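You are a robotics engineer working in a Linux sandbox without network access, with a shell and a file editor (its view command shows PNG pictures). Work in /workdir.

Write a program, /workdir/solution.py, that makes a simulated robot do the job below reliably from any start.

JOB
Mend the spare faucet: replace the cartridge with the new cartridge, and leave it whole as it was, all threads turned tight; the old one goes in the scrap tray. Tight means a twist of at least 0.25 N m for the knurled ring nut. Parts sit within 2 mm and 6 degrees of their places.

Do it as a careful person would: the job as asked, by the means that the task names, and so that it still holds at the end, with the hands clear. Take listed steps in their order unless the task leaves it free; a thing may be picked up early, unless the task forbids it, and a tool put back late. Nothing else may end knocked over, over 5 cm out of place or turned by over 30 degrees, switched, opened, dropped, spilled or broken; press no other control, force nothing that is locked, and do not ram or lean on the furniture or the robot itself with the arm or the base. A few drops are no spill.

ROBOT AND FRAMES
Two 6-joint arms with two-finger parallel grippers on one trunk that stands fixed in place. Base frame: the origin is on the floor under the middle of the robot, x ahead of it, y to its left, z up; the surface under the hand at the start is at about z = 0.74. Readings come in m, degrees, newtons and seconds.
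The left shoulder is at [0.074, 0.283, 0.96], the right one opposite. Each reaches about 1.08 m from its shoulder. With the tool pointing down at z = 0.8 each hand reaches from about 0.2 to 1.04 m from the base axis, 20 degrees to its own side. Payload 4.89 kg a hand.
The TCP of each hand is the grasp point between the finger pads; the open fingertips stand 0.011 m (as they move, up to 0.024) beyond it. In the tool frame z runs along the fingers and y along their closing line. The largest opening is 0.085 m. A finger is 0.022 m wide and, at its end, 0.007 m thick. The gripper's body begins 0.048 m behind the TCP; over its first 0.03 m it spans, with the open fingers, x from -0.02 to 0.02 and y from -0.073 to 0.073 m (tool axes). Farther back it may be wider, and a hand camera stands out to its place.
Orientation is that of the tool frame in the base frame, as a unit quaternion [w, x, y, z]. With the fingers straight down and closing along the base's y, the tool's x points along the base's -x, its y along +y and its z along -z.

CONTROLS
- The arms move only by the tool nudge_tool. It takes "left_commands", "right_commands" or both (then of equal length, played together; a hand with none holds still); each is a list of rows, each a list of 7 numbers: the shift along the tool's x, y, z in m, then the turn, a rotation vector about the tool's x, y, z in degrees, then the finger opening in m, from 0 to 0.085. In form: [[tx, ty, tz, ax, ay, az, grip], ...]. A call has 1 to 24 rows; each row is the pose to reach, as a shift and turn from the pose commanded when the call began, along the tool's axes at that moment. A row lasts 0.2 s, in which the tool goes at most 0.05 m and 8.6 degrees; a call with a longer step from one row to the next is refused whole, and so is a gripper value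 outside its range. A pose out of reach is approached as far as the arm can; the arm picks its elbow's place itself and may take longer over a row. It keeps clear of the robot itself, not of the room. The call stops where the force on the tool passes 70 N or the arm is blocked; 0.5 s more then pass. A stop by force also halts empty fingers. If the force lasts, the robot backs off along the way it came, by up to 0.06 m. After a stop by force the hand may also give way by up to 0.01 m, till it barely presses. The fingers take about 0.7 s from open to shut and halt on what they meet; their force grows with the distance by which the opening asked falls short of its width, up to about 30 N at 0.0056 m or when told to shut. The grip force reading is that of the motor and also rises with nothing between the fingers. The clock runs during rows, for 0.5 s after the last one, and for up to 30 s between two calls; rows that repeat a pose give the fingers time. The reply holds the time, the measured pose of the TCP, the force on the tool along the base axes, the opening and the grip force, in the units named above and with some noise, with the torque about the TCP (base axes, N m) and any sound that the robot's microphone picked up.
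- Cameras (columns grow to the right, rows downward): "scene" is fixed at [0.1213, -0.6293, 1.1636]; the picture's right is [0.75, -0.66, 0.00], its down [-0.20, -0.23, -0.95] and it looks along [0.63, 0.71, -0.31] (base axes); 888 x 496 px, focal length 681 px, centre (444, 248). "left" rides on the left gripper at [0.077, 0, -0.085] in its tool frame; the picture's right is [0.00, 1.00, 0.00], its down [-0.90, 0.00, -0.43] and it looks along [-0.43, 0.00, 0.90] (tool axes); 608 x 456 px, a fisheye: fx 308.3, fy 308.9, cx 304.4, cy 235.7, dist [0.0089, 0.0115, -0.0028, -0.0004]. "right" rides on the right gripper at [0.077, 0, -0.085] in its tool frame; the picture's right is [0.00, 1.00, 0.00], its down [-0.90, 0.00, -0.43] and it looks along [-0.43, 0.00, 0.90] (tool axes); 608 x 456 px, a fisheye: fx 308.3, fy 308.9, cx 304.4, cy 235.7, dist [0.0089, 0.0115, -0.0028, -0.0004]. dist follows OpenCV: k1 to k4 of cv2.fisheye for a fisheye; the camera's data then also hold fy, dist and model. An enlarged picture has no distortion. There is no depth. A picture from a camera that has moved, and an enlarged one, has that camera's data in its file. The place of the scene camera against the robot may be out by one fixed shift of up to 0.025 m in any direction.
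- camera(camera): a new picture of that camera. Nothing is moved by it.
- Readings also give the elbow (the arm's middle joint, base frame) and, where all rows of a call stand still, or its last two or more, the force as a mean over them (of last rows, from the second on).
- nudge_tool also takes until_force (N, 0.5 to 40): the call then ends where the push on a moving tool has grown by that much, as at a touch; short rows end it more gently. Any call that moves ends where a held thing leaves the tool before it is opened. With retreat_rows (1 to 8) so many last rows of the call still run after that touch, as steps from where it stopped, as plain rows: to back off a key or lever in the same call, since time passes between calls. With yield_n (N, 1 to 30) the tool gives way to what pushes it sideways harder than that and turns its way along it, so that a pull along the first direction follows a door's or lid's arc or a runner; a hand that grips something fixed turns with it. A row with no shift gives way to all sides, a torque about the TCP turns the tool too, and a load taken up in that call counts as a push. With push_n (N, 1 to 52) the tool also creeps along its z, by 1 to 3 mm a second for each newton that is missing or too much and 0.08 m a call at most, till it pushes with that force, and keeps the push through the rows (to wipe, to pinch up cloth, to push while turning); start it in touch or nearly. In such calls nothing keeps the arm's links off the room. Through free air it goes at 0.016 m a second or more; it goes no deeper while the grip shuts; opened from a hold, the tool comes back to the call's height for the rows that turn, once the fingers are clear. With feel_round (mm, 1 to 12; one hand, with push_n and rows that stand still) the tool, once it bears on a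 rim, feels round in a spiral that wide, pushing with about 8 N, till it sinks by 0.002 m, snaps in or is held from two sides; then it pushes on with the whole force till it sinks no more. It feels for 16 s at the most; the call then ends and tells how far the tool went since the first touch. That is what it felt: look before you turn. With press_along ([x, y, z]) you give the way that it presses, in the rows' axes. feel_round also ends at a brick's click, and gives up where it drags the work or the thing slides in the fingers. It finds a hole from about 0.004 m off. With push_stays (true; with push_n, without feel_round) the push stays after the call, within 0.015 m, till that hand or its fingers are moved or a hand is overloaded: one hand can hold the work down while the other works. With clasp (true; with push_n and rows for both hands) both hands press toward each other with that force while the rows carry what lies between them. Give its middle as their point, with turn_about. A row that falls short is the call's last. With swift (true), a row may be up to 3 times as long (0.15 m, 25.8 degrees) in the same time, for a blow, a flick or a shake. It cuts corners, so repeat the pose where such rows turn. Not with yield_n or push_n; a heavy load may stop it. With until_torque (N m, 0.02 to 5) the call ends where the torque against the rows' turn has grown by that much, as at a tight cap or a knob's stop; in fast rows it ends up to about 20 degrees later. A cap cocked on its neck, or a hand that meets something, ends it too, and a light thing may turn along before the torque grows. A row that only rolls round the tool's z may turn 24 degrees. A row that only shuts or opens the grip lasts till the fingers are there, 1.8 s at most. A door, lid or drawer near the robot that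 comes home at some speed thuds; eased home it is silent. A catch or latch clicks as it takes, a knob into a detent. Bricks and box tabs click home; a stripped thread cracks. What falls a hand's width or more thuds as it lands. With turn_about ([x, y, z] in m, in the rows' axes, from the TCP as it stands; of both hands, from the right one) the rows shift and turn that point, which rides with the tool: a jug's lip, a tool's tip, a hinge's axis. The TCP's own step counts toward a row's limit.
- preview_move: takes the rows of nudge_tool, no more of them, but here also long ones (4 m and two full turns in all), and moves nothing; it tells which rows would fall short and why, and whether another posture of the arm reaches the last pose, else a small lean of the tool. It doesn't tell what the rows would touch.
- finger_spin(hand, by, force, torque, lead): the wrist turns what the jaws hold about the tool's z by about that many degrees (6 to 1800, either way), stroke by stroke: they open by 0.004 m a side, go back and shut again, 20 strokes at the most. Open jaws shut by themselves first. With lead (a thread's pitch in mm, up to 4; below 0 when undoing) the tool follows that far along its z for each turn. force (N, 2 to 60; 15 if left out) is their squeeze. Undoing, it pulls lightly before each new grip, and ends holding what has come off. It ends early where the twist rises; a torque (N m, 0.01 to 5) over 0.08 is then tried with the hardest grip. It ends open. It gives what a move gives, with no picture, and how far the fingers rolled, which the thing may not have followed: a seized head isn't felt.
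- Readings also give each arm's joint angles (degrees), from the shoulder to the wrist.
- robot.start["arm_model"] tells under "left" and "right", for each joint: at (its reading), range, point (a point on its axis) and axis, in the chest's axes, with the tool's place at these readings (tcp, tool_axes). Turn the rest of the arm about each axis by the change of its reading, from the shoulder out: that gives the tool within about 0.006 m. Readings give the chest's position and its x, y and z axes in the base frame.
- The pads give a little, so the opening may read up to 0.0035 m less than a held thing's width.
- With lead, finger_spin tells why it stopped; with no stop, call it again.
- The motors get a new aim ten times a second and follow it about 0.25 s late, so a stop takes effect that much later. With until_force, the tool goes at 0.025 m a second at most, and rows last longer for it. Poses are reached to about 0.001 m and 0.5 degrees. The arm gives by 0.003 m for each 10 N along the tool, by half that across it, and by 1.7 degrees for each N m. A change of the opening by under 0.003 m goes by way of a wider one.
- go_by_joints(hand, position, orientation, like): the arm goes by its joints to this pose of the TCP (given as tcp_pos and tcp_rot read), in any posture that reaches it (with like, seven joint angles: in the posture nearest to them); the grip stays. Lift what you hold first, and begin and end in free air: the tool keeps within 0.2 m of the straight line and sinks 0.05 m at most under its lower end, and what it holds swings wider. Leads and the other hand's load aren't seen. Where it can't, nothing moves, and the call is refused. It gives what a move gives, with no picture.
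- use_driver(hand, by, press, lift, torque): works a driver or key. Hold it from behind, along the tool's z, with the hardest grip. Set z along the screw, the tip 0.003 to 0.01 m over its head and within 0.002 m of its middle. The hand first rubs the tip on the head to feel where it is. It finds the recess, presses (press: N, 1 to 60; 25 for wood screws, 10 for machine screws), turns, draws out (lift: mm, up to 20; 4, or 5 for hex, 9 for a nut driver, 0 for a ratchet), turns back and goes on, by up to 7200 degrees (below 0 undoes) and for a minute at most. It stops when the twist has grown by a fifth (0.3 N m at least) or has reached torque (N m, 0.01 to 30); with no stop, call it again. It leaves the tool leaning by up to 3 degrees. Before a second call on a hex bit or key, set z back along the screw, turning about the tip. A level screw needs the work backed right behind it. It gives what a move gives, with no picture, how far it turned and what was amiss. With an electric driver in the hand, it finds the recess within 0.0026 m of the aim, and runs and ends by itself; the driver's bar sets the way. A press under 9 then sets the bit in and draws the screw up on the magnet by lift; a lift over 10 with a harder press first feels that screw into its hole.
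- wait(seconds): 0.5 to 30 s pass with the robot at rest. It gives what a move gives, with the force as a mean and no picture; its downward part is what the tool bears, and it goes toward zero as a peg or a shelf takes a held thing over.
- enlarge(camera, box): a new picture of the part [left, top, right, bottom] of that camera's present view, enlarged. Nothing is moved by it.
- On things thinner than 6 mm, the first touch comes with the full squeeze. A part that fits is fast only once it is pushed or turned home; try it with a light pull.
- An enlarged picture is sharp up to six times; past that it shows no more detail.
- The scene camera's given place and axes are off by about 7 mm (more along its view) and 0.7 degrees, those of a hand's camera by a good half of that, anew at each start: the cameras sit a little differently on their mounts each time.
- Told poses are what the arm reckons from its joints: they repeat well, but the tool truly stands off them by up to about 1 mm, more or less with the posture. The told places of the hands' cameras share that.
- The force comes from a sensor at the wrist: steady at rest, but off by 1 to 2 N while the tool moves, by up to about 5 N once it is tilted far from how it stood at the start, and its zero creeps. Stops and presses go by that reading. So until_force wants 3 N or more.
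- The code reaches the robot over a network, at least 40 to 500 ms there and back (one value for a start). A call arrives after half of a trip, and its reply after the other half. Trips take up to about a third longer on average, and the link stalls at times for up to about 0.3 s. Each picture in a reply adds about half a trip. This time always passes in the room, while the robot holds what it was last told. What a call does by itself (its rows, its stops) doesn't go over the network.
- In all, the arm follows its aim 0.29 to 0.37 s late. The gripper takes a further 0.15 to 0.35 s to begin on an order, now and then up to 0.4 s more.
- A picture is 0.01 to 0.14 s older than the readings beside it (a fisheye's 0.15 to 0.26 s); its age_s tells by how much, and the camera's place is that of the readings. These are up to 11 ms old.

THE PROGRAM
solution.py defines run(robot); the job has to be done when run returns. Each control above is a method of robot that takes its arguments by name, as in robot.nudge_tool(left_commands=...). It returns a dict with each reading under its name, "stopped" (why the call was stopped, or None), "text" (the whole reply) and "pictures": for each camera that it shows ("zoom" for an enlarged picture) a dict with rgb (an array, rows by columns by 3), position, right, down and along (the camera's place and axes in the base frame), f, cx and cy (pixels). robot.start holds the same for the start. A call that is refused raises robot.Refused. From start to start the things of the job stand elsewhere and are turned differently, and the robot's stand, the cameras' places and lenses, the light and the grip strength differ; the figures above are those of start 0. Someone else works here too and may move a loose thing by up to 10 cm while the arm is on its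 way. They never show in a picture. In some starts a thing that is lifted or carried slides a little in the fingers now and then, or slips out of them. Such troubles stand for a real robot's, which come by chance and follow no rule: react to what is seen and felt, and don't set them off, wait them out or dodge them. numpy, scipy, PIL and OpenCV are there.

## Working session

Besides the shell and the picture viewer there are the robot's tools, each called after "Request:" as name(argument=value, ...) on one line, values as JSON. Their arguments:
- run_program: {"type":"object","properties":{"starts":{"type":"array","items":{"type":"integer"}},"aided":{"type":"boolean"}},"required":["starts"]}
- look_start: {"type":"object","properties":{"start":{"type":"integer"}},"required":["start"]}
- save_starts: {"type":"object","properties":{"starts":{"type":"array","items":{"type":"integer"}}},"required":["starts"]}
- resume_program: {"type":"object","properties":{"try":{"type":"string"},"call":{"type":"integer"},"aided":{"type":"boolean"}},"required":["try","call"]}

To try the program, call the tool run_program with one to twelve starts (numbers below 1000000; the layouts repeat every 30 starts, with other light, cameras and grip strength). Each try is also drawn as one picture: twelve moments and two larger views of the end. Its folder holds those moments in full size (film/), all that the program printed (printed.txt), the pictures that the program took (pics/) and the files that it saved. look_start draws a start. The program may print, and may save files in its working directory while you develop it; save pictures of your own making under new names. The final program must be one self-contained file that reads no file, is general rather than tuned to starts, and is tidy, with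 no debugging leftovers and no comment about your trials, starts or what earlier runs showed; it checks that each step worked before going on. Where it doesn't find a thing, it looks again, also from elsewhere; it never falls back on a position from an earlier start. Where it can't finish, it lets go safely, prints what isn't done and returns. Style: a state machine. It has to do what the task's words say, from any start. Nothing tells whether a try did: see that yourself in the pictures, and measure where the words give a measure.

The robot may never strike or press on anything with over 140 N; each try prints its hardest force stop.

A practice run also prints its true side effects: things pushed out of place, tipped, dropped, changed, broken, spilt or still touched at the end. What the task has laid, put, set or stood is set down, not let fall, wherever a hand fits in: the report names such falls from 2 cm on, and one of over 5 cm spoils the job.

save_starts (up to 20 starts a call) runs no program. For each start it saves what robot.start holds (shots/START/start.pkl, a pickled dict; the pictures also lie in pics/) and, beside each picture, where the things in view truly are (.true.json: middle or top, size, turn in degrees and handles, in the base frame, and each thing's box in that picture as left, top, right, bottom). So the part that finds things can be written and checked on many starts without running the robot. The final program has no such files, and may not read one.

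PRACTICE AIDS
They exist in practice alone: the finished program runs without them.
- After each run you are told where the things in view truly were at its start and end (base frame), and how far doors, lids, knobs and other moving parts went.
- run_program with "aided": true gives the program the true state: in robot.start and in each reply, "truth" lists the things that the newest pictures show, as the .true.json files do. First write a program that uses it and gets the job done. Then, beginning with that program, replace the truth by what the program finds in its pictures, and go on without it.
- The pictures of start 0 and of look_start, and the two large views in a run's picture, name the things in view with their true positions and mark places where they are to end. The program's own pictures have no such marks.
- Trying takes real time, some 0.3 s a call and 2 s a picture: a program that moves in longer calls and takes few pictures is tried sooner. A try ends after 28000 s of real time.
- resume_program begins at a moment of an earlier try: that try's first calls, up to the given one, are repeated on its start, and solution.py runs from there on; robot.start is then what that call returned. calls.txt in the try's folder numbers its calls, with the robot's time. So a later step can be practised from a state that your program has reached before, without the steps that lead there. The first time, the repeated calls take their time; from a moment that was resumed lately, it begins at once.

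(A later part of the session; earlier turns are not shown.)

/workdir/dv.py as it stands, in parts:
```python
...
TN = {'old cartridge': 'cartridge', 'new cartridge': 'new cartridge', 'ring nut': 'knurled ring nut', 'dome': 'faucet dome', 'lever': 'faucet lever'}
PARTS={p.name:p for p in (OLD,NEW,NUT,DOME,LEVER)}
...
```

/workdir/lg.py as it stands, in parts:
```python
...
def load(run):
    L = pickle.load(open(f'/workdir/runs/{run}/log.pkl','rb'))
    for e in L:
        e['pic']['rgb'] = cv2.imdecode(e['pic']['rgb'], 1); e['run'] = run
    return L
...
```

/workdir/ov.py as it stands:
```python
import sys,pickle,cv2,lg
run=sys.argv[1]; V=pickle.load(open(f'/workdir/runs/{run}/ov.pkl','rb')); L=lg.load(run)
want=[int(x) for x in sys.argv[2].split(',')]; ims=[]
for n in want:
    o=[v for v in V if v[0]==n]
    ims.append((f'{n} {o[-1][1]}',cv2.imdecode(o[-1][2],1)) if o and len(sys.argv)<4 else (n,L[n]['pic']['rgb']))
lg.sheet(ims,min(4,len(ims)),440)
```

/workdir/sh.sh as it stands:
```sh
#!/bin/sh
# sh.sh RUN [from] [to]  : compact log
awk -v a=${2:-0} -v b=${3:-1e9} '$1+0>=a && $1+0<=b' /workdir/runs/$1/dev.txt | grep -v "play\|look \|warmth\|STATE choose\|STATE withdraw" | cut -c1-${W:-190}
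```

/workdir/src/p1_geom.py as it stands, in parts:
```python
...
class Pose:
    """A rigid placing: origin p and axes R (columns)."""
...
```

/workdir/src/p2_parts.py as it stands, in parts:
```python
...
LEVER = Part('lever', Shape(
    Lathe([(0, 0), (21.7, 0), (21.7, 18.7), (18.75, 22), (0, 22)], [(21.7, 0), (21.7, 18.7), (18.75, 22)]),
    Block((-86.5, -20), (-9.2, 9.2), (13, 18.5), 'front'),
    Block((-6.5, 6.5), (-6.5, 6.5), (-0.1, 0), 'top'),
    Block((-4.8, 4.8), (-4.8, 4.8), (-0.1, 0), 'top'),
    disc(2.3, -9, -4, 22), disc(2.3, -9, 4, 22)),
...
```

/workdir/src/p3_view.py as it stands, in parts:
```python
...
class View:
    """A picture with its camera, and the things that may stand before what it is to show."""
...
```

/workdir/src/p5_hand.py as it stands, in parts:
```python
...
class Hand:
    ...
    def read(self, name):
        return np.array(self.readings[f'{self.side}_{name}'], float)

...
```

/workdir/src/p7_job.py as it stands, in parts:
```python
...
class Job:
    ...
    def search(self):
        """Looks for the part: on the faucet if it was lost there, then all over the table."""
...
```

```bash
cd /workdir; for s in 91 95; do echo == $s; W=175 ./sh.sh 031_start$s | grep "TROUBLE\|IDENT\|glance" | awk '/injected drop of the dome/{n++} n>='$([ $s = 91 ] && echo 2 || echo 1) | head -32; done
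```

```text
== 91
 250.1 TROUBLE Dropped('injected drop of the dome') T[[0.721, 0.13, 0.767] y260.0 t90 z0.74]
 256.1   glance dome 0.44 (707.6 127.3 776.8 y165.2 t93.4) T[[0.721, 0.13, 0.767] y260.0 t90 z0.739] 1.2s
 259.0   glance dome 0.41 (504.3 -41.9 738.6 y-0.0 t4.3) T[[0.721, 0.13, 0.767] y260.0 t90 z0.739] 1.2s
 261.9   glance dome 0.40 (504.9 -41.5 738.8 y-0.0 t4.5) T[[0.721, 0.13, 0.767] y260.0 t90 z0.739] 1.2s
 270.7   IDENT dome 0.51 (719.3 120.6 768.5 y-36.9 t96.1) mid[721.9 136.7 766.8] T[[0.721, 0.13, 0.767] y260.0 t90 z0.739] 8.8s
 287.3   IDENT dome 0.33 (487.8 -62.2 766.5 y178.6 t90.0) mid[488.2 -45.8 766.5] T[[0.721, 0.13, 0.767] y260.0 t90 z0.739] 9.2s
 303.8   glance dome 0.71 (719.5 146.4 767.9 y-102.4 t88.2) T[[0.721, 0.13, 0.767] y260.0 t90 z0.739] 1.0s
 312.3   IDENT dome 0.51 (719.2 121.0 766.5 y-10.9 t90.0) mid[722.3 137.1 766.5] T[[0.721, 0.13, 0.767] y260.0 t90 z0.739] 8.7s
 331.4   glance dome 0.48 (700.0 -8.5 778.3 y89.6 t88.4) T[[0.721, 0.13, 0.767] y260.0 t90 z0.739] 1.1s
 358.4   IDENT dome 0.47 (688.1 -0.3 780.3 y116.7 t61.9) mid[687.5  14.1 788. ] T[[0.721, 0.13, 0.767] y260.0 t90 z0.739] 8.0s
 376.6   glance dome 0.39 (859.6 212.2 766.4 y-90.8 t94.1) T[[0.721, 0.13, 0.767] y260.0 t90 z0.739] 0.9s
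 379.1   glance dome 0.36 (786.5 383.5 766.9 y61.5 t89.6) T[[0.721, 0.13, 0.767] y260.0 t90 z0.739] 1.0s
 381.8   glance dome 0.62 (747.3 25.4 772.6 y-0.0 t177.8) T[[0.721, 0.13, 0.767] y260.0 t90 z0.739] 1.0s
 390.4   IDENT dome 0.49 (705.0 -3.9 772.6 y50.9 t56.2) mid[710.7   8.4 781.7] T[[0.721, 0.13, 0.767] y260.0 t90 z0.739] 6.8s
 406.1   IDENT dome 0.38 (872.4 198.8 777.8 y50.1 t104.0) mid[856.9 195.5 773.8] T[[0.721, 0.13, 0.767] y260.0 t90 z0.739] 7.6s
 422.3   glance dome 0.40 (328.0 -100.8 778.1 y-179.9 t88.6) T[[0.721, 0.13, 0.767] y260.0 t90 z0.739] 0.7s
 424.8   glance dome 0.35 (328.2 -35.8 778.3 y-179.6 t89.8) T[[0.721, 0.13, 0.767] y260.0 t90 z0.739] 1.1s
 427.7   glance dome 0.40 (261.8 194.2 766.3 y90.2 t90.3) T[[0.721, 0.13, 0.767] y260.0 t90 z0.739] 1.0s
 430.4   glance dome 0.38 (325.9 290.3 778.6 y-179.6 t88.0) T[[0.721, 0.13, 0.767] y260.0 t90 z0.739] 0.9s
 432.9   glance dome 0.40 (328.1 -100.6 778.4 y-179.4 t88.4) T[[0.721, 0.13, 0.767] y260.0 t90 z0.739] 0.9s
 442.1   IDENT dome 0.34 (273.6 163.2 776.3 y53.2 t71.2) mid[273.6 178.7 781.6] T[[0.721, 0.13, 0.767] y260.0 t90 z0.739] 7.3s
 460.0   IDENT dome 0.44 (271.4 -91.3 780.5 y25.9 t77.9) mid[287.4 -91.2 783.9] T[[0.721, 0.13, 0.767] y260.0 t90 z0.739] 7.8s
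 475.7   glance dome 0.39 (686.9 -18.6 778.6 y76.2 t87.1) T[[0.721, 0.13, 0.767] y260.0 t90 z0.739] 0.9s
 478.3   glance dome 0.58 (744.8 -9.5 772.5 y0.0 t178.0) T[[0.721, 0.13, 0.767] y260.0 t90 z0.739] 0.9s
 480.9   glance dome 0.38 (496.7 -55.1 739.0 y0.0 t3.2) T[[0.721, 0.13, 0.767] y260.0 t90 z0.739] 0.9s
 489.6   IDENT dome 0.54 (751.8 14.9 764.1 y-80.1 t65.6) mid[753.9   0.1 770.9] T[[0.721, 0.13, 0.767] y260.0 t90 z0.739] 7.7s
 504.1   IDENT dome 0.55 (686.2 -2.5 780.5 y102.2 t63.2) mid[687.1  12.1 787.9] T[[0.721, 0.13, 0.767] y260.0 t90 z0.739] 7.5s
 518.6   glance dome 0.36 (477.2 -70.0 778.3 y75.6 t88.2) T[[0.721, 0.13, 0.767] y260.0 t90 z0.739] 0.9s
 521.2   glance dome 0.40 (436.0 -37.3 766.3 y-90.6 t88.6) T[[0.721, 0.13, 0.767] y260.0 t90 z0.739] 0.9s
 529.7   IDENT dome 0.41 (437.5 -64.1 766.3 y89.1 t83.8) mid[438.  -47.9 768.1] T[[0.721, 0.13, 0.767] y260.0 t90 z0.739] 7.2s
 548.6   glance dome 0.30 (205.6 -203.9 766.4 y-90.0 t89.2) T[[0.721, 0.13, 0.767] y260.0 t90 z0.739] 1.0s
 551.3   glance dome 0.60 (232.2 -255.6 766.6 y-179.8 t94.2) T[[0.721, 0.13, 0.767] y260.0 t90 z0.739] 0.9s
== 95
 504.0 TROUBLE Dropped('injected drop of the dome') T[[0.35, 0.237, 0.758] y244.0 t180 z0.742]
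 509.6   glance dome 0.87 (349.0 237.0 773.5 y0.1 t179.5) T[[0.349, 0.238, 0.756] y244.0 t180 z0.74] 0.8s
 517.5   IDENT dome 0.93 (350.0 236.9 772.8 y0.0 t180.0) mid[350.  236.9 756.4] T[[0.349, 0.238, 0.756] y244.0 t180 z0.74] 2.3s
 585.6   glance dome 0.50 (466.0 -68.7 778.0 y-149.2 t92.4) T[[0.482, -0.038, 0.767] y140.0 t90 z0.732] 1.0s
 587.8   glance dome 0.53 (470.4 -66.6 765.8 y-148.9 t93.2) T[[0.482, -0.038, 0.767] y140.0 t90 z0.732] 1.0s
 589.9   glance dome 0.47 (581.9 61.0 772.9 y91.5 t89.6) T[[0.482, -0.038, 0.767] y140.0 t90 z0.732] 1.0s
 592.1   glance dome 0.43 (278.0 -477.6 778.4 y-179.3 t89.3) T[[0.482, -0.038, 0.767] y140.0 t90 z0.732] 0.9s
 594.1   glance dome 0.40 (273.7 1.8 766.9 y179.7 t89.5) T[[0.482, -0.038, 0.767] y140.0 t90 z0.732] 0.9s
 601.2   IDENT dome 0.48 (490.9 -52.5 766.3 y47.1 t90.0) mid[478.9 -41.4 766.3] T[[0.482, -0.038, 0.767] y140.0 t90 z0.732] 8.6s
 614.6   IDENT dome 0.40 (594.2 104.7 774.7 y-170.7 t90.0) mid[596.9  88.5 774.7] T[[0.482, -0.038, 0.767] y140.0 t90 z0.732] 9.3s
 633.9   glance dome 0.36 (471.8 -46.9 778.8 y-149.5 t95.4) T[[0.482, -0.038, 0.767] y140.0 t90 z0.732] 1.1s
 636.1   glance dome 0.40 (585.9 61.6 772.1 y104.8 t89.7) T[[0.482, -0.038, 0.767] y140.0 t90 z0.732] 1.3s
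 638.6   glance dome 0.45 (220.4 -259.2 772.9 y-0.6 t88.9) T[[0.482, -0.038, 0.767] y140.0 t90 z0.732] 1.1s
 640.8   glance dome 0.30 (188.5 -206.5 772.4 y-90.0 t88.5) T[[0.482, -0.038, 0.767] y140.0 t90 z0.732] 1.2s
 643.2   glance dome 0.41 (275.2 116.2 766.9 y-179.8 t88.8) T[[0.482, -0.038, 0.767] y140.0 t90 z0.732] 1.2s
 653.6   IDENT dome 0.33 (270.9 -250.4 778.9 y-88.5 t90.0) mid[ 254.5 -250.9  778.9] T[[0.482, -0.038, 0.767] y140.0 t90 z0.732] 8.3s
 670.9   IDENT dome 0.33 (224.7 140.1 774.8 y-29.8 t69.6) mid[240.  140.1 780.5] T[[0.482, -0.038, 0.767] y140.0 t90 z0.732] 9.0s
 686.5   glance dome 0.87 (496.3 -47.5 771.5 y-41.0 t90.0) T[[0.482, -0.038, 0.767] y140.0 t90 z0.732] 1.3s
 693.8   IDENT dome 0.43 (496.5 -34.2 776.5 y29.5 t126.6) mid[488.7 -44.8 766.7] T[[0.482, -0.038, 0.767] y140.0 t90 z0.732] 10.5s
 709.9   glance dome 0.54 (474.6 -30.6 768.5 y137.2 t93.2) T[[0.482, -0.038, 0.767] y140.0 t90 z0.732] 1.4s
 712.5   glance dome 0.47 (472.2 -23.8 778.0 y135.7 t90.7) T[[0.482, -0.038, 0.767] y140.0 t90 z0.732] 1.5s
 715.2   glance dome 0.38 (277.4 -121.4 766.4 y-179.6 t88.3) T[[0.482, -0.038, 0.767] y140.0 t90 z0.732] 1.3s
 717.7   glance dome 0.46 (241.3 292.8 766.4 y89.8 t92.0) T[[0.482, -0.038, 0.767] y140.0 t90 z0.732] 1.2s
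 720.0   glance dome 0.33 (277.9 8.4 772.6 y-178.8 t89.5) T[[0.482, -0.038, 0.767] y140.0 t90 z0.732] 1.4s
 727.6   IDENT dome 0.42 (497.8 -32.5 776.2 y28.5 t124.4) mid[489.9 -43.5 766.9] T[[0.482, -0.038, 0.767] y140.0 t90 z0.732] 9.1s
 743.3   IDENT dome 0.43 (227.6 271.9 772.9 y-89.7 t90.0) mid[244.  272.  772.9] T[[0.482, -0.038, 0.767] y140.0 t90 z0.732] 9.2s
 760.8   glance dome 0.44 (841.3 -193.0 773.1 y90.0 t91.4) T[[0.482, -0.038, 0.767] y140.0 t90 z0.732] 1.0s
 763.0   glance dome 0.48 (842.5 -371.7 765.9 y-89.9 t93.3) T[[0.482, -0.038, 0.767] y140.0 t90 z0.732] 1.2s
 770.4   IDENT dome 0.45 (837.8 -365.6 770.0 y-157.8 t98.8) mid[ 837.8 -349.4  767.5] T[[0.482, -0.038, 0.767] y140.0 t90 z0.732] 9.2s
 785.0   IDENT dome 0.50 (830.9 -240.0 782.2 y-153.8 t95.3) mid[ 831.  -223.7  780.7] T[[0.482, -0.038, 0.767] y140.0 t90 z0.732] 9.4s
 800.2   glance dome 0.40 (684.6 29.8 778.6 y45.8 t89.6) T[[0.482, -0.038, 0.767] y140.0 t90 z0.732] 1.1s
 802.5   glance dome 0.34 (861.7 -314.6 773.0 y-0.0 t178.9) T[[0.482, -0.038, 0.767] y140.0 t90 z0.732] 1.1s
```

```bash
cd /workdir && W=200 ./sh.sh 031_start102 | grep "TROUBLE\|IDENT\|PLAN\|spot\|WAY\|rehearse False" | cut -c1-200 | head -60
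```

```text
  55.3 TROUBLE Dropped('injected drop of the lever') T[[0.63, 0.135, 0.763] y81.0 t180 z0.752]
  73.8   IDENT lever 0.89 (625.6 101.6 771.6 y-99.1 t180.0) mid[630.7 133.6 760.7] T[[0.63, 0.135, 0.763] y81.0 t180 z0.752] 7.2s
  73.8   PLAN left [-72.    0.   15.5] 0.0184 p [0.639 0.187 0.772] yaw 81 lean [-64.  10.   0.] j7 49 pad [-8. -0. 20.] stance 50 0.1s
  91.1   PLAN left [-72.    0.   15.5] 0.0184 p [0.639 0.188 0.772] yaw 81 lean [-64.  11.   0.] j7 49 pad [-8.  0. 20.] stance 50 0.1s
 112.5   WAY [ 2. 10.  4.] 0.0s
 118.5   spot (440.0 -52.4 756.6 y-90.0 t50.0) [-65.   0.   0.] j7 -69 0.3s
 158.1   IDENT lever 0.85 (449.3 -39.4 740.1 y-72.2 t0.0) mid[439.4  -8.6 751. ] T[[0.439, -0.008, 0.751] y-72.0 t0 z0.74] 10.6s
 187.5   WAY [0. 0. 4.] 0.0s
 197.1 TROUBLE Dropped('injected drop of the lever') T[[0.464, 0.044, 0.751] y155.0 t180 z0.74]
 212.6   IDENT lever 0.87 (495.1 29.1 762.0 y-25.4 t180.0) mid[465.9  43.  751. ] T[[0.464, 0.044, 0.751] y155.0 t180 z0.74] 10.7s
 212.6   PLAN left [ 0.  0. 10.] 0.0436 p [0.495 0.029 0.768] yaw -25 lean [-0.  0.  0.] j7 3 pad [-0.  0. 16.] stance 180 0.1s
 233.4   PLAN left [ 0.  0. 10.] 0.0436 p [0.495 0.03  0.768] yaw -25 lean [-0.  0.  0.] j7 4 pad [ 0. -0. 16.] stance 180 0.1s
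 249.3   WAY [0. 0. 4.] 0.0s
 255.0   spot (414.4 -91.9 762.0 y-100.0 t180.0) [-0. -0.  0.] j7 -57 3.2s
 313.8   IDENT lever 0.84 (412.2 -91.7 762.0 y-100.3 t180.0) mid[418.  -59.8 751. ] T[[0.42, -0.059, 0.751] y80.0 t180 z0.74] 10.1s
 313.8   PLAN left [-72.    0.   15.5] 0.0184 p [ 0.428 -0.006  0.762] yaw 80 lean [-64.  12.   0.] j7 90 pad [-8.  0. 20.] stance 50 0.1s
 333.4   PLAN left [-72.    0.   15.5] 0.0184 p [ 0.427 -0.006  0.762] yaw 81 lean [-64.  11.   0.] j7 92 pad [-8. -0. 20.] stance 50 0.1s
 342.3 TROUBLE Setback('the fingers met something on the way to the lever') T[[0.42, -0.059, 0.751] y80.0 t180 z0.74]
 358.7   IDENT lever 0.86 (412.5 -91.5 762.0 y-99.3 t180.0) mid[417.8 -59.6 751.1] T[[0.42, -0.059, 0.751] y80.0 t180 z0.74] 7.6s
 358.7   PLAN left [-72.    0.   15.5] 0.0184 p [ 0.427 -0.006  0.762] yaw 81 lean [-64.  10.   0.] j7 93 pad [-8.  0. 20.] stance 50 0.1s
 376.4   PLAN left [-72.    0.   15.5] 0.0184 p [ 0.427 -0.006  0.762] yaw 80 lean [-64.  11.   0.] j7 92 pad [-8. -0. 20.] stance 50 0.1s
 383.0 TROUBLE Setback('the fingers met something on the way to the lever') T[[0.42, -0.059, 0.751] y80.0 t180 z0.74]
 398.8   IDENT lever 0.87 (412.3 -91.4 762.0 y-99.2 t180.0) mid[417.5 -59.5 751.1] T[[0.42, -0.059, 0.751] y80.0 t180 z0.74] 9.7s
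 398.8   PLAN right [ 0.  0. 10.] 0.0436 p [ 0.412 -0.091  0.768] yaw -99 lean [0. 0. 0.] j7 -126 pad [-0.  0. 16.] stance 180 0.1s
 410.2 TROUBLE Setback('the right arm was stopped: stopped in row 4 (left hand): the force on the tool passed its limit at 80 N (the readings are from after the stop) (hand on the other arm); the comm
 425.1   IDENT lever 0.86 (412.6 -91.3 762.0 y-99.8 t180.0) mid[418.1 -59.4 751. ] T[[0.42, -0.059, 0.751] y80.0 t180 z0.74] 7.2s
 425.1   PLAN right [ 0.  0. 10.] 0.0436 p [ 0.413 -0.091  0.768] yaw -100 lean [0. 0. 0.] j7 -127 pad [-0.  0. 16.] stance 180 0.1s
 441.8   PLAN right [ 0.  0. 10.] 0.0436 p [ 0.412 -0.092  0.768] yaw -99 lean [0. 0. 0.] j7 -126 pad [ 0.  0. 16.] stance 180 0.0s
 458.3   WAY [0. 0. 4.] 0.0s
 463.9   rehearse False right [0.45 0.07 0.77] [-1. -0.  0.]
 463.9   rehearse False right [0.43 0.07 0.77] [-1. -0.  0.]
 463.9   rehearse False right [0.43 0.05 0.77] [-1. -0.  0.]
 463.9   rehearse False right [0.44 0.03 0.77] [-2. -0.  0.]
 463.9   rehearse False right [0.45 0.07 0.77] [-1. -1.  0.]
 463.9   rehearse False right [0.43 0.07 0.77] [-1. -1.  0.]
 463.9   rehearse False right [0.45 0.09 0.77] [-1. -0.  0.]
 463.9   rehearse False right [0.47 0.07 0.77] [-1. -0.  0.]
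 463.9   rehearse False right [0.43 0.09 0.77] [-1. -0.  0.]
 463.9   rehearse False right [0.45 0.05 0.77] [-1. -1.  0.]
 463.9   rehearse False right [0.43 0.05 0.77] [-1. -1.  0.]
 463.9   rehearse False right [0.43 0.03 0.77] [-1. -0.  0.]
 463.9   rehearse False right [0.47 0.09 0.77] [-1. -0.  0.]
 463.9   rehearse False right [0.44 0.01 0.77] [-2. -0.  0.]
 463.9   rehearse False right [0.42 0.06 0.77] [-1. -1.  0.]
 463.9   rehearse False right [0.47 0.07 0.77] [-1. -1.  0.]
 463.9   rehearse False right [0.43 0.09 0.77] [-1. -1.  0.]
 463.9   rehearse False right [0.44 0.04 0.77] [-1. -1.  0.]
 463.9   rehearse False right [0.47 0.05 0.77] [-1. -1.  0.]
 463.9   rehearse False right [0.42 0.04 0.77] [-1. -1.  0.]
 463.9   rehearse False right [0.43 0.11 0.77] [-1. -0.  0.]
 463.9   rehearse False right [0.49 0.07 0.77] [-1. -0.  0.]
 463.9   rehearse False right [0.43 0.03 0.77] [-1. -1.  0.]
 463.9   rehearse False right [0.45 0.01 0.77] [-1. -0.  0.]
 463.9   rehearse False right [0.43 0.01 0.77] [-1. -0.  0.]
 463.9   rehearse False right [0.49 0.09 0.77] [-1. -0.  0.]
 463.9   rehearse False right [0.46 0.06 0.77] [-1. -1.  0.]
 463.9   rehearse False right [0.44 0.04 0.77] [-1. -1.  0.]
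 463.9   rehearse False right [ 0.44 -0.01  0.77] [-2. -0.  0.]
 463.9   rehearse False right [0.46 0.04 0.77] [-1. -1.  0.]
 463.9   rehearse False right [0.42 0.04 0.77] [-1. -1.  0.]
```

```bash
cd /workdir && awk '($1+0>=333 && $1+0<=348) || ($1+0>=376 && $1+0<=416)' runs/031_start102/dev.txt | grep -v "warmth\|glance" | cut -c1-170; W=200 ./sh.sh 031_start102 464 | grep "TROUBLE\|IDENT\|PLAN\|spot\|WAY" | cut -c1-200 | head -60; grep -n "look " runs/031_start91/dev.txt | awk '$2+0>=250 && $2+0<=313' ; grep "look " runs/031_start95/dev.txt | awk '($1+0>=583 && $1+0<=602)||($1+0>=684 && $1+0<=694)'
```

```text
 333.4   look 40 right zoom
 333.4   part lever 0.85 (412.6 -91.6 760.0 y-99.5 t178.1) mid[417.6 -59.5 749.3] T[[0.42, -0.059, 0.751] y80.0 t180 z0.74] 1.3s
 333.4   rehearse True left [ 0.43 -0.01  0.76] [-64.  11.   0.]
 333.4   PLAN left [-72.    0.   15.5] 0.0184 p [ 0.427 -0.006  0.762] yaw 81 lean [-64.  11.   0.] j7 92 pad [-8. -0. 20.] stance 50 0.1s
 340.3     play 22   l p[434.6  38.7 884. ] yaw 80.7 lean 65 w 48.5 F[ 1.2 -0.8 -1.6] Tz 0.02
 342.3     play 19 {'until_force': 6} STOP r p[421.   14.5 920.7] yaw 11.7 lean 9 w 85.1 F[ 0.4 -1.5  0. ] Tz -0.01
 342.3 TROUBLE Setback('the fingers met something on the way to the lever') T[[0.42, -0.059, 0.751] y80.0 t180 z0.74]
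 342.3 STATE withdraw lever
 342.3   rehearse True right [0.42 0.02 0.94] [-9.  2.  0.]
 343.7     play 3   r p[421.5  17.3 940.1] yaw 11.6 lean 9 w 85.1 F[ 0.7 -0.3 -1. ] Tz -0.03
 343.7 STATE search lever
 345.9     play 7   r p[ 448.3 -179.3 1081.1] yaw 0.1 lean 0 w 85.1 F[-0.3 -0.3 -0.2] Tz -0.01
 346.9   look 41 right wide
 346.9   tray (735.9 -337.9 740.0 y99.5 t0.0) [0.746, -0.345, 0.75]
 376.4   look 47 right zoom
 376.4   part lever 0.84 (412.5 -91.3 759.4 y-99.7 t179.0) mid[418.  -59.6 747.9] T[[0.42, -0.059, 0.751] y80.0 t180 z0.74] 1.4s
 376.4   rehearse True left [ 0.43 -0.01  0.76] [-64.  11.   0.]
 376.4   PLAN left [-72.    0.   15.5] 0.0184 p [ 0.427 -0.006  0.762] yaw 80 lean [-64.  11.   0.] j7 92 pad [-8. -0. 20.] stance 50 0.1s
 380.2     play 7   l p[435.4  38.3 883.9] yaw 80.1 lean 65 w 45.1 F[ 0.  -0.8 -2.4] Tz 0.05
 383.0     play 24 {'until_force': 6} STOP r p[468.3  -9.  902.7] yaw -25.7 lean 16 w 85.1 F[ 1.1 -0.6 -0.6] Tz -0.05
 383.0 TROUBLE Setback('the fingers met something on the way to the lever') T[[0.42, -0.059, 0.751] y80.0 t180 z0.74]
 383.0 STATE withdraw lever
 383.0   rehearse True right [0.47 0.   0.94] [-16.   3.   0.]
 384.8     play 5   r p[469.6   0.6 940. ] yaw -25.7 lean 16 w 85.1 F[ 1.1 -0.3 -0.6] Tz -0.05
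 384.8 STATE search lever
 386.8     play 6   r p[ 449.9 -180.4 1079.5] yaw 0.2 lean 0 w 85.1 F[-0.3 -0.8 -0.2] Tz -0.02
 387.9   look 48 right wide
 387.9   tray (735.8 -338.5 740.0 y100.3 t0.0) [0.746, -0.345, 0.75]
 390.0   look 49 right zoom
 394.9     play 4   r p[ 416.5 -129.7  940.6] yaw 0.1 lean 0 w 85.1 F[ 0.2 -0.4 -0.8] Tz -0.02
 396.0   look 50 right zoom
 397.7     play 4   r p[416.7  10.  939.7] yaw 0.0 lean 0 w 84.7 F[ 0.3 -4.4 -0.4] Tz -0.09
 398.8   look 51 right zoom
 398.8   part lever 0.87 (412.2 -91.6 759.9 y-99.2 t179.1) mid[417.5 -59.5 749.5] T[[0.42, -0.059, 0.751] y80.0 t180 z0.74] 1.2s
 398.8   IDENT lever 0.87 (412.3 -91.4 762.0 y-99.2 t180.0) mid[417.5 -59.5 751.1] T[[0.42, -0.059, 0.751] y80.0 t180 z0.74] 9.7s
 398.8 STATE grasp lever
 398.8 STATE turn_up lever
 398.8   PLAN right [ 0.  0. 10.] 0.0436 p [ 0.412 -0.091  0.768] yaw -99 lean [0. 0. 0.] j7 -126 pad [-0.  0. 16.] stance 180 0.1s
 410.2 TROUBLE Setback('the right arm was stopped: stopped in row 4 (left hand): the force on the tool passed its limit at 80 N (the readings are from after the stop) (ha
 410.2 STATE withdraw lever
 410.2 STATE search lever
 412.4     play 7   r p[ 449.5 -177.8 1088. ] yaw -0.1 lean 0 w 85.1 F[-0.3 -0.3 -0.3] Tz -0.02
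 413.5   look 52 right wide
 413.5   tray (736.6 -339.8 740.0 y100.3 t0.0) [0.746, -0.345, 0.75]
 415.7   look 53 right zoom
 508.6   IDENT lever 0.82 (501.8 -72.1 762.0 y80.0 t180.0) mid[ 496.2 -104.   751. ] T[[0.498, -0.104, 0.751] y260.0 t180 z0.74] 9.4s
 521.1   PLAN right [-72.    0.   15.5] 0.0184 p [ 0.487 -0.158  0.762] yaw -100 lean [ 64. -11.   0.] j7 -83 pad [-8. -0. 20.] stance 50 0.0s
 537.5   PLAN right [-72.    0.   15.5] 0.0184 p [ 0.488 -0.158  0.762] yaw -99 lean [ 64. -11.   0.] j7 -81 pad [-8. -0. 20.] stance 50 0.1s
 558.8   WAY [0. 0. 4.] 0.0s
 564.4   spot (462.2 112.2 756.6 y80.0 t50.0) [ 64. -11.   0.] j7 38 0.4s
 603.5   IDENT lever 0.85 (453.2 105.2 740.1 y98.1 t0.0) mid[457.8  73.2 751. ] T[[0.457, 0.073, 0.751] y98.0 t0 z0.74] 10.6s
 635.8 TROUBLE Dropped('injected drop of the dome') T[[0.542, 0.024, 0.766] y104.0 t135 z0.73]
 663.7   IDENT dome 0.90 (535.0 15.5 777.4 y-140.0 t135.3) mid[543.1  23.8 765.8] T[[0.542, 0.024, 0.766] y104.0 t135 z0.73] 7.7s
 663.7   PLAN left [ 0.  0. 14.] 0.052000000000000005 p [0.544 0.025 0.783] yaw 46 lean [-7.  7.  0.] j7 69 pad [ 0.  0. 16.] stance 90 1.6s
 683.0   PLAN left [ 0.  0. 14.] 0.052000000000000005 p [0.544 0.024 0.783] yaw 46 lean [-7.  7.  0.] j7 69 pad [-0. -0. 16.] stance 90 1.4s
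 701.1   WAY [-42. -35.   4.] 0.3s
 707.0 TROUBLE Setback('the dome does not come away') T[[0.542, 0.023, 0.766] y105.0 t137 z0.73]
 730.5   IDENT dome 0.91 (535.2 15.2 777.5 y-139.9 t137.2) mid[542.9  23.2 765.5] T[[0.542, 0.023, 0.766] y105.0 t137 z0.73] 6.7s
 730.5   PLAN left [ 0.  0. 14.] 0.052000000000000005 p [0.542 0.022 0.783] yaw -134 lean [0. 0. 0.] j7 -107 pad [ 0.  0. 16.] stance 90 2.5s
 749.0   PLAN left [ 0.  0. 14.] 0.052000000000000005 p [0.544 0.024 0.783] yaw 46 lean [-7.  7.  0.] j7 69 pad [-0. -0. 16.] stance 90 92.7s
 872.9   WAY [-42. -35.   4.] 0.3s
 878.2 TROUBLE Setback('the dome does not come away') T[[0.544, 0.024, 0.764] y106.0 t143 z0.73]
 901.4   IDENT dome 0.38 (562.5 326.1 777.9 y0.1 t112.9) mid[547.4 325.4 771.5] T[[0.544, 0.024, 0.764] y106.0 t143 z0.73] 7.8s
 915.3   IDENT dome 0.87 (538.4 16.8 777.5 y-139.6 t142.4) mid[545.2  24.1 764.5] T[[0.544, 0.024, 0.764] y106.0 t143 z0.73] 5.8s
 915.3   PLAN left [ 0.  0. 14.] 0.052000000000000005 p [0.543 0.022 0.782] yaw -133 lean [ 4. -3.  0.] j7 -104 pad [ 0. -0. 16.] stance 90 3.2s
 933.5   PLAN left [ 0.  0. 14.] 0.052000000000000005 p [0.545 0.024 0.782] yaw -133 lean [-4.  3.  0.] j7 -108 pad [ 0.  0. 16.] stance 90 1.3s
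 951.7   WAY [-54. -45.   4.] 0.2s
 957.5 TROUBLE Setback('the dome does not come away') T[[0.549, 0.031, 0.756] y113.0 t180 z0.74]
 978.4   IDENT dome 0.95 (549.7 30.6 772.8 y-0.3 t180.0) mid[549.7  30.6 756.4] T[[0.549, 0.031, 0.756] y113.0 t180 z0.74] 2.4s
 978.4   PLAN left [ 0.  0. 14.] 0.052000000000000005 p [0.539 0.029 0.77 ] yaw 8 lean [  6. -45.   0.] j7 36 pad [-0.  0. 16.] stance 90 1.2s
 992.0   PLAN left [ 0.  0. 14.] 0.052000000000000005 p [0.539 0.033 0.77 ] yaw -12 lean [ -9. -44.   0.] j7 15 pad [-0.  0. 16.] stance 90 1.6s
1010.1   WAY [-27.  48.   4.] 0.2s
1019.3   spot (454.2 -88.2 766.1 y60.0 t90.0) [22. 39.  0.] j7 5 7.3s
1061.7   IDENT dome 0.81 (454.6 -83.7 766.1 y59.8 t90.0) mid[440.4 -75.5 766.1] T[[0.443, -0.076, 0.767] y150.0 t90 z0.732] 5.9s
1070.7   PLAN left [ 0.  0. 14.] 0.052000000000000005 p [ 0.433 -0.071  0.777] yaw -30 lean [-23. -39.   0.] j7 10 pad [-0. -0. 16.] stance 0 0.3s
1080.5   PLAN left [ 0.  0. 14.] 0.052000000000000005 p [ 0.435 -0.071  0.778] yaw -30 lean [-22. -39.   0.] j7 10 pad [-0.  0. 16.] stance 0 0.3s
1096.8   WAY [0. 0. 4.] 0.0s
1102.5   spot (460.0 200.0 740.0 y80.0 t0.0) [45.  0.  0.] j7 -49 5.0s
1140.6   IDENT dome 0.95 (460.4 200.3 740.0 y-0.5 t0.0) mid[460.4 200.3 756.4] T[[0.46, 0.2, 0.757] y157.0 t0 z0.74] 3.2s
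1161.4   WAY [0. 0. 4.] 0.0s
1171.5 TROUBLE Dropped('injected drop of the dome') T[[0.708, -0.123, 0.757] y153.0 t0 z0.74]
1184.2   IDENT dome 0.90 (709.0 -123.4 740.0 y-0.5 t0.0) mid[ 709.  -123.4  756.4] T[[0.708, -0.123, 0.757] y153.0 t0 z0.74] 3.1s
141: 253.4   look 26 left wide
143: 256.1   look 27 left zoom
145: 259.0   look 28 left zoom
147: 261.9   look 29 left zoom
150: 267.3   look 30 left zoom
152: 270.7   look 31 left zoom
156: 283.9   look 32 left zoom
158: 287.3   look 33 left zoom
162: 301.1   look 34 left wide
164: 303.8   look 35 left zoom
167: 308.9   look 36 left zoom
169: 312.3   look 37 left zoom
 583.5   look 64 right wide
 585.6   look 65 right zoom
 587.8   look 66 right zoom
 589.9   look 67 right zoom
 592.1   look 68 right zoom
 594.1   look 69 right zoom
 598.5   look 70 right zoom
 601.2   look 71 right zoom
 684.3   look 84 left wide
 686.5   look 85 left zoom
 691.2   look 86 left zoom
 693.8   look 87 left zoom
```

```bash
cd /workdir && python3 ov.py 031_start91 27,30,31,35 && cp pics/m.png pics/m1.png && python3 ov.py 031_start95 64,65,70,71,84,85,86,87 && cp pics/m.png pics/m2.png
```

```text
(no output)
```

View /workdir/pics/m1.png

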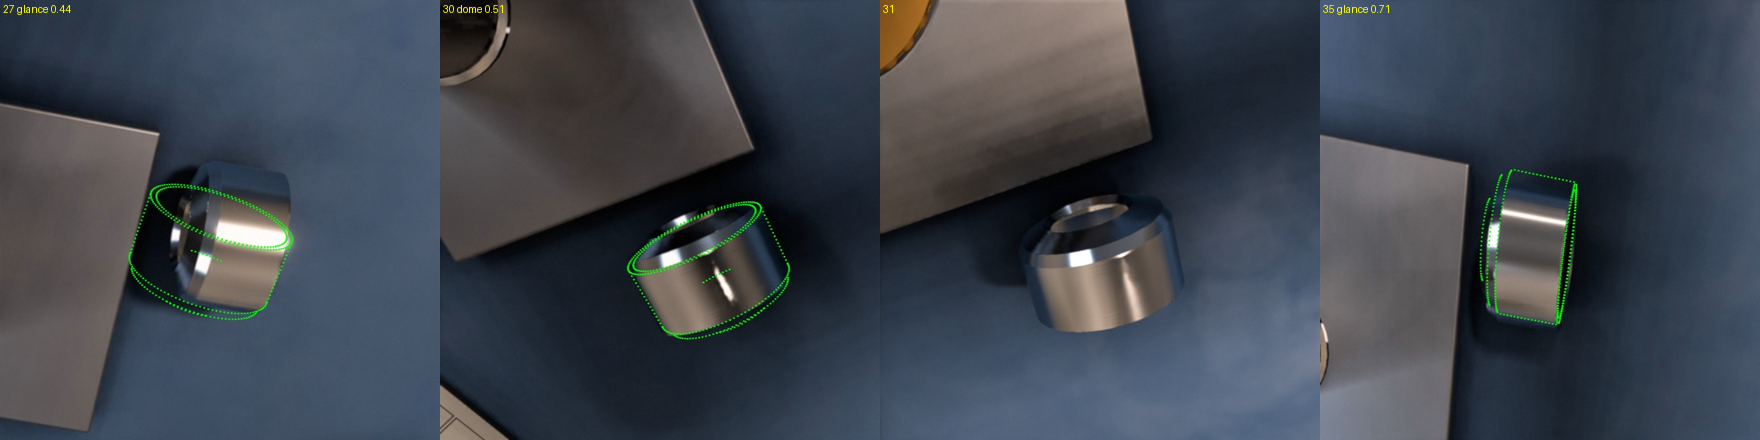

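View /workdir/pics/m2.png

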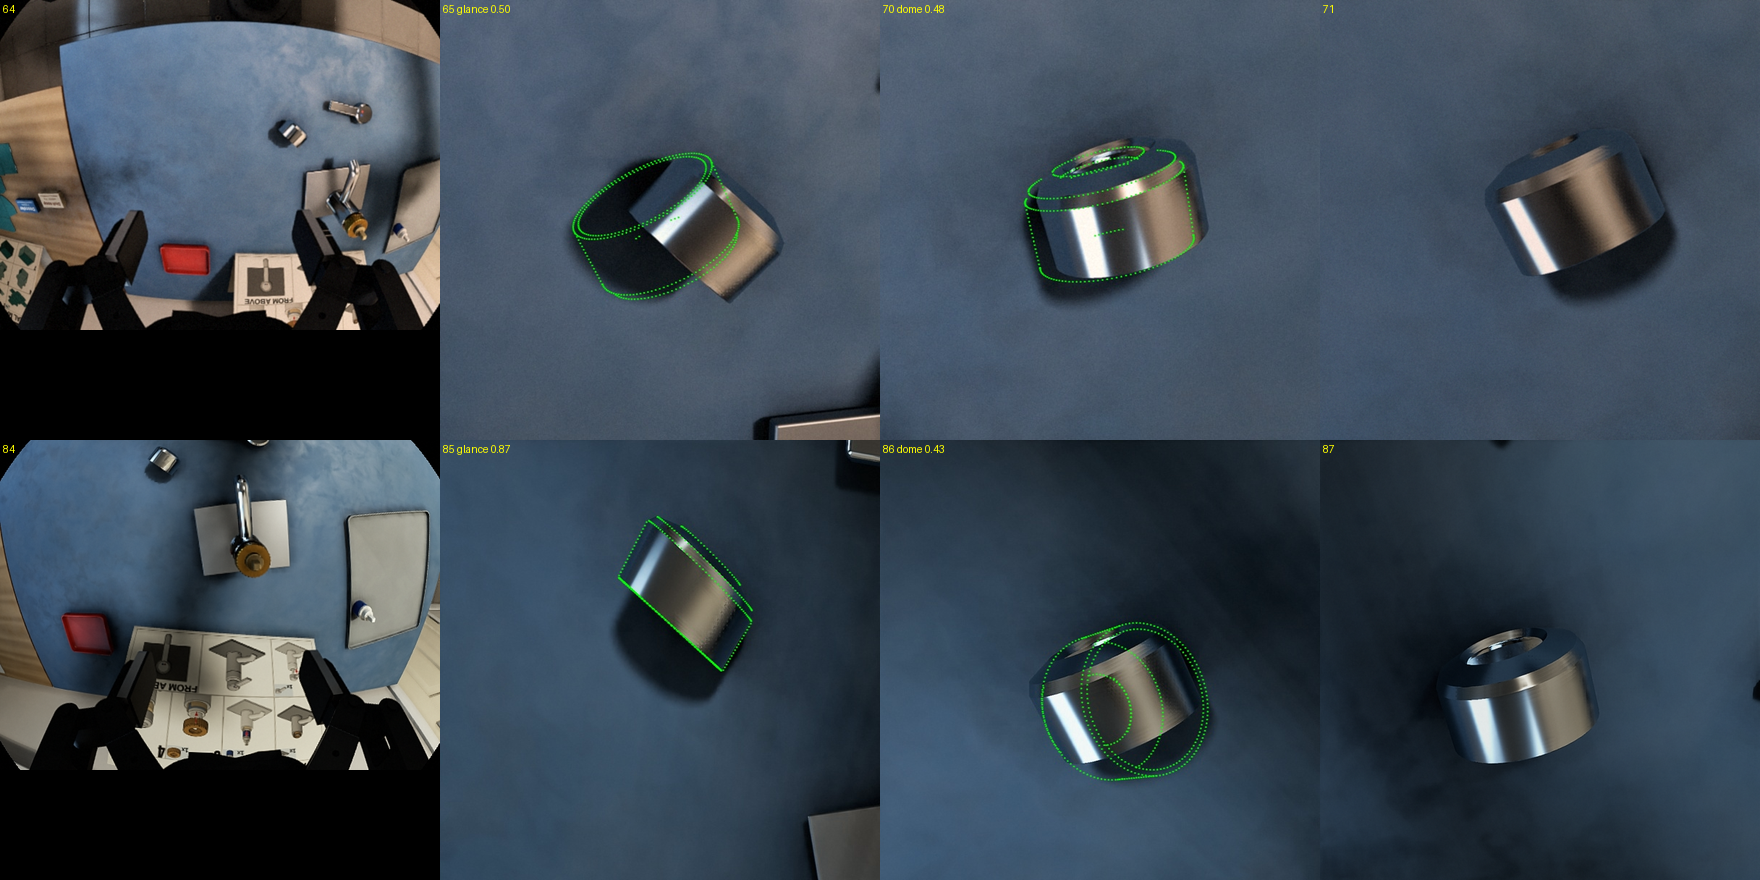

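```bash
cd /workdir && cat w5.py; cat lg.py; nproc; free -g | head -2; python3 - <<'EOF'
import lg
L=lg.load('031_start95'); print(L[70]['truth']['faucet dome'])
EOF
```

```text
exec(open('/workdir/dv.py').read())
import re,collections
def match2(views, shape, pose):
    found, in_sight = [], 0.0
    for view in views:
        points, along, share = view.edges(shape, pose, 1.5 * MM)
        in_sight += share / len(views)
        if len(points):
            uv, normal = view.normals(pose.carry(points), along @ pose.R.T)
            scale = view.scale(pose.p)
            crowd = cKDTree(uv).query_ball_point(uv, 0.8 * MM * scale, return_length=True)
            offsets = np.linspace(-1, 1, 3) * max(0.7, 0.25 * MM * scale)
            found += list(zip(view.response(uv[:, None] + offsets[:, None] * normal[:, None], normal[:, None]).max(1),1/crowd))
    if len(found) < 30 * len(views): return 0.0
    r,w=np.transpose(found)
    return float(np.average(np.clip(r / 0.7, -0.3, 1),weights=w)) * min(1.0, in_sight / 0.4)
_r=rested; rested=lambda p,po: po
res=collections.defaultdict(list)
for d in sorted(glob.glob('/workdir/runs/02[5-7]_*')):
    run=d.split('/')[-1]; L=None; last=None
    for l in open(d+'/dev.txt'):
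        m=re.search(r'look (\d+)',l)
        if m: last=int(m.group(1))
        m=re.search(r'IDENT (.*?) (0\.\d+) .*mid\[(.*?)\] T\[\[(.*?)\]',l)
        if m:
            p=PARTS[m.group(1)]; mid=np.array(m.group(3).split(),float)/1000; t=np.array(m.group(4).split(','),float)
            true=np.linalg.norm(mid-t)<0.015
            if true and float(m.group(2))>0.82: continue
            L=L or lg.load(run); V=[mkview(L[k]) for k in (last-1,last)]
            for v in V: v.screens.append((faucet_shape([PARTS[n] for n in L[last]['fitted']]),Pose(*L[last]['faucet'])))
            hub=np.array(re.search(r'\((\S+ \S+ \S+) y',l).group(1).split(),float)/1000; s,po=identify(V,p,hub if p is LEVER else mid,0.02)
            print(run[2:],last,p.name[:4],true,m.group(2),'-> %.2f %.2f'%(s,np.mean([settle([v],p.shape,po,[1.5,1.5,0,0,0,0],(1.6,1.0,0.7))[0] for v in V])),'t%.0f'%po.tilt,flush=True)
import pickle, cv2, numpy as np, glob
from PIL import Image, ImageDraw
def load(run):
    L = pickle.load(open(f'/workdir/runs/{run}/log.pkl','rb'))
    for e in L:
        e['pic']['rgb'] = cv2.imdecode(e['pic']['rgb'], 1); e['run'] = run
    return L
def sheet(items, cols, w, out='/workdir/pics/m.png'):
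    ims=[]
    for lab, a in items:
        i=Image.fromarray(a); i=i.resize((w,int(i.height*w/i.width)),Image.LANCZOS); ImageDraw.Draw(i).text((3,3),str(lab),fill=(255,255,0)); ims.append(i)
    rows=[ims[i:i+cols] for i in range(0,len(ims),cols)]
    M=Image.new('RGB',(cols*w,sum(max(i.height for i in r) for r in rows))); y=0
    for r in rows:
        for k,i in enumerate(r): M.paste(i,(k*w,y))
        y+=max(i.height for i in r)
    M.save(out)
2
               total        used        free      shared  buff/cache   available
Mem:               3           0           3           0           0           3
{'name': 'faucet dome', 'centre': [0.482, -0.038, 0.767], 'size': [0.052, 0.052, 0.033], 'yaw': 50.0, 'tilt': 90, 'foot_top_z': [0.732, 0.801]}
```

```bash
cd /workdir && cat > b0.py <<'EOF'
exec(open('/workdir/dv.py').read())
import re
out=[]; gl=[]
for d in sorted(glob.glob('/workdir/runs/02[5-9]_*')+glob.glob('/workdir/runs/03*')):
    run=d.split('/')[-1]
    try: lines=open(d+'/dev.txt').read().splitlines(); L=pickle.load(open(d+'/log.pkl','rb'))
    except Exception: continue
    last=None
    for l in lines:
        m=re.search(r'look (\d+)',l)
        if m: last=int(m.group(1))
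        m=re.search(r'(IDENT|glance) (.*?) (-?0\.\d+) .*T\[\[(.*?)\]',l)
        if m:
            ks=(last-1,last) if m[1]=='IDENT' else (last,)
            es=[L[k] for k in ks]; p=PARTS[m[2]]
            # centre of attention: where the optical axes meet z=.76
            pts=[]
            for e in es:
                pic=e['pic']; n=cv2.imdecode(pic['rgb'],1).shape
                v=View(dict(pic,rgb=np.zeros(n,np.uint8)),Pose(*e['mount']) if e['mount'] else None)
                ray=v.camera.R@[(n[1]/2-v.centre[0])/v.focal[0],(n[0]/2-v.centre[1])/v.focal[1],1]
                pts.append(v.camera.p+ray*(0.76-v.camera.p[2])/ray[2])
            t=es[-1]['truth'][TN[p.name]]
            (out if m[1]=='IDENT' else gl).append(dict(run=run,no=last,part=p.name,es=es,point=np.mean(pts,0),truth=t,old=float(m[3]),true=bool(np.linalg.norm((np.mean(pts,0)-t['centre'])[:2])<(0.03 if m[1]=='IDENT' else 0.06 if p is LEVER else 0.04))))
import collections
print(collections.Counter((c['part'],c['true']) for c in out)); print(collections.Counter((c['part'],c['true']) for c in gl))
rng=np.random.default_rng(0)
keep=[c for c in out if c['true'] or c['old']>0.5 or rng.random()<0.15]
pickle.dump(keep,open('ident.pkl','wb')); pickle.dump([c for c in gl if c['true']],open('glance.pkl','wb'))
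print(len(keep)); 
for c in keep:
    if c['true'] and c['old']<0.78: print(c['run'],c['no'],c['part'],c['old'],c['truth']['tilt'],(c['point']-c['truth']['centre']).round(3))
EOF
python3 b0.py; ls -la ident.pkl glance.pkl
```

```text
Counter({('dome', False): 213, ('lever', False): 100, ('dome', True): 87, ('lever', True): 48, ('new cartridge', True): 25, ('ring nut', True): 13, ('old cartridge', True): 6, ('ring nut', False): 1})
Counter({('dome', False): 638, ('lever', False): 179, ('dome', True): 100, ('lever', True): 78, ('ring nut', False): 43, ('ring nut', True): 41, ('new cartridge', False): 27, ('new cartridge', True): 26, ('old cartridge', False): 8, ('old cartridge', True): 6})
296
025_start34 63 old cartridge 0.73 90 [-0.007  0.014  0.002]
025_start44 23 ring nut 0.74 180 [-0.004 -0.006 -0.001]
026_start48 31 new cartridge 0.74 0 [-0.004  0.    -0.015]
026_start49 43 new cartridge 0.73 0 [-0.008  0.    -0.019]
026_start72 32 new cartridge 0.72 0 [-0.006 -0.002 -0.019]
027_start76 51 dome 0.75 90 [-0.011  0.004 -0.006]
027_start76 59 dome 0.66 0 [-0.012 -0.002  0.003]
031_start103 13 lever 0.68 0 [-0.008 -0.019  0.009]
031_start103 25 lever 0.6 0 [-0.008 -0.021  0.009]
031_start103 30 lever 0.49 0 [-0.007 -0.022  0.009]
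031_start103 32 lever 0.67 0 [-0.005 -0.021  0.009]
031_start103 49 lever 0.66 0 [-0.006 -0.018  0.009]
031_start103 53 lever 0.66 0 [-0.007 -0.019  0.009]
031_start103 82 lever 0.68 0 [-0.003 -0.017  0.009]
031_start103 93 lever 0.65 0 [-0.004 -0.018  0.009]
031_start103 107 lever 0.7 0 [-0.008 -0.021  0.009]
031_start90 14 lever 0.73 89 [-0.008 -0.026  0.003]
031_start90 28 lever 0.6 89 [-0.019  0.001  0.003]
031_start90 37 lever 0.76 89 [-0.018 -0.002  0.003]
031_start90 76 lever 0.7 89 [-0.009 -0.025  0.003]
031_start91 31 dome 0.51 90 [ 0.001 -0.015 -0.007]
031_start91 37 dome 0.51 90 [-0.006 -0.01  -0.007]
031_start95 71 dome 0.48 90 [-0.004 -0.012 -0.007]
031_start95 87 dome 0.43 90 [-0.001  0.009 -0.007]
031_start95 95 dome 0.42 90 [ 0.002  0.006 -0.007]
031_start95 167 dome 0.39 90 [-0.004 -0.015 -0.007]
031_start95 181 dome 0.42 90 [-0.002  0.008 -0.007]
031_start95 189 dome 0.43 90 [ 0.     0.009 -0.007]
031_start95 261 dome 0.39 90 [-0.004 -0.011 -0.007]
031_start95 273 dome 0.4 90 [-0.002  0.008 -0.007]
031_start95 283 dome 0.42 90 [ 0.002  0.006 -0.007]
-rw-r--r-- 1 agent agent 101031696 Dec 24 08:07 glance.pkl
-rw-r--r-- 1 agent agent 245840405 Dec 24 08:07 ident.pkl
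```

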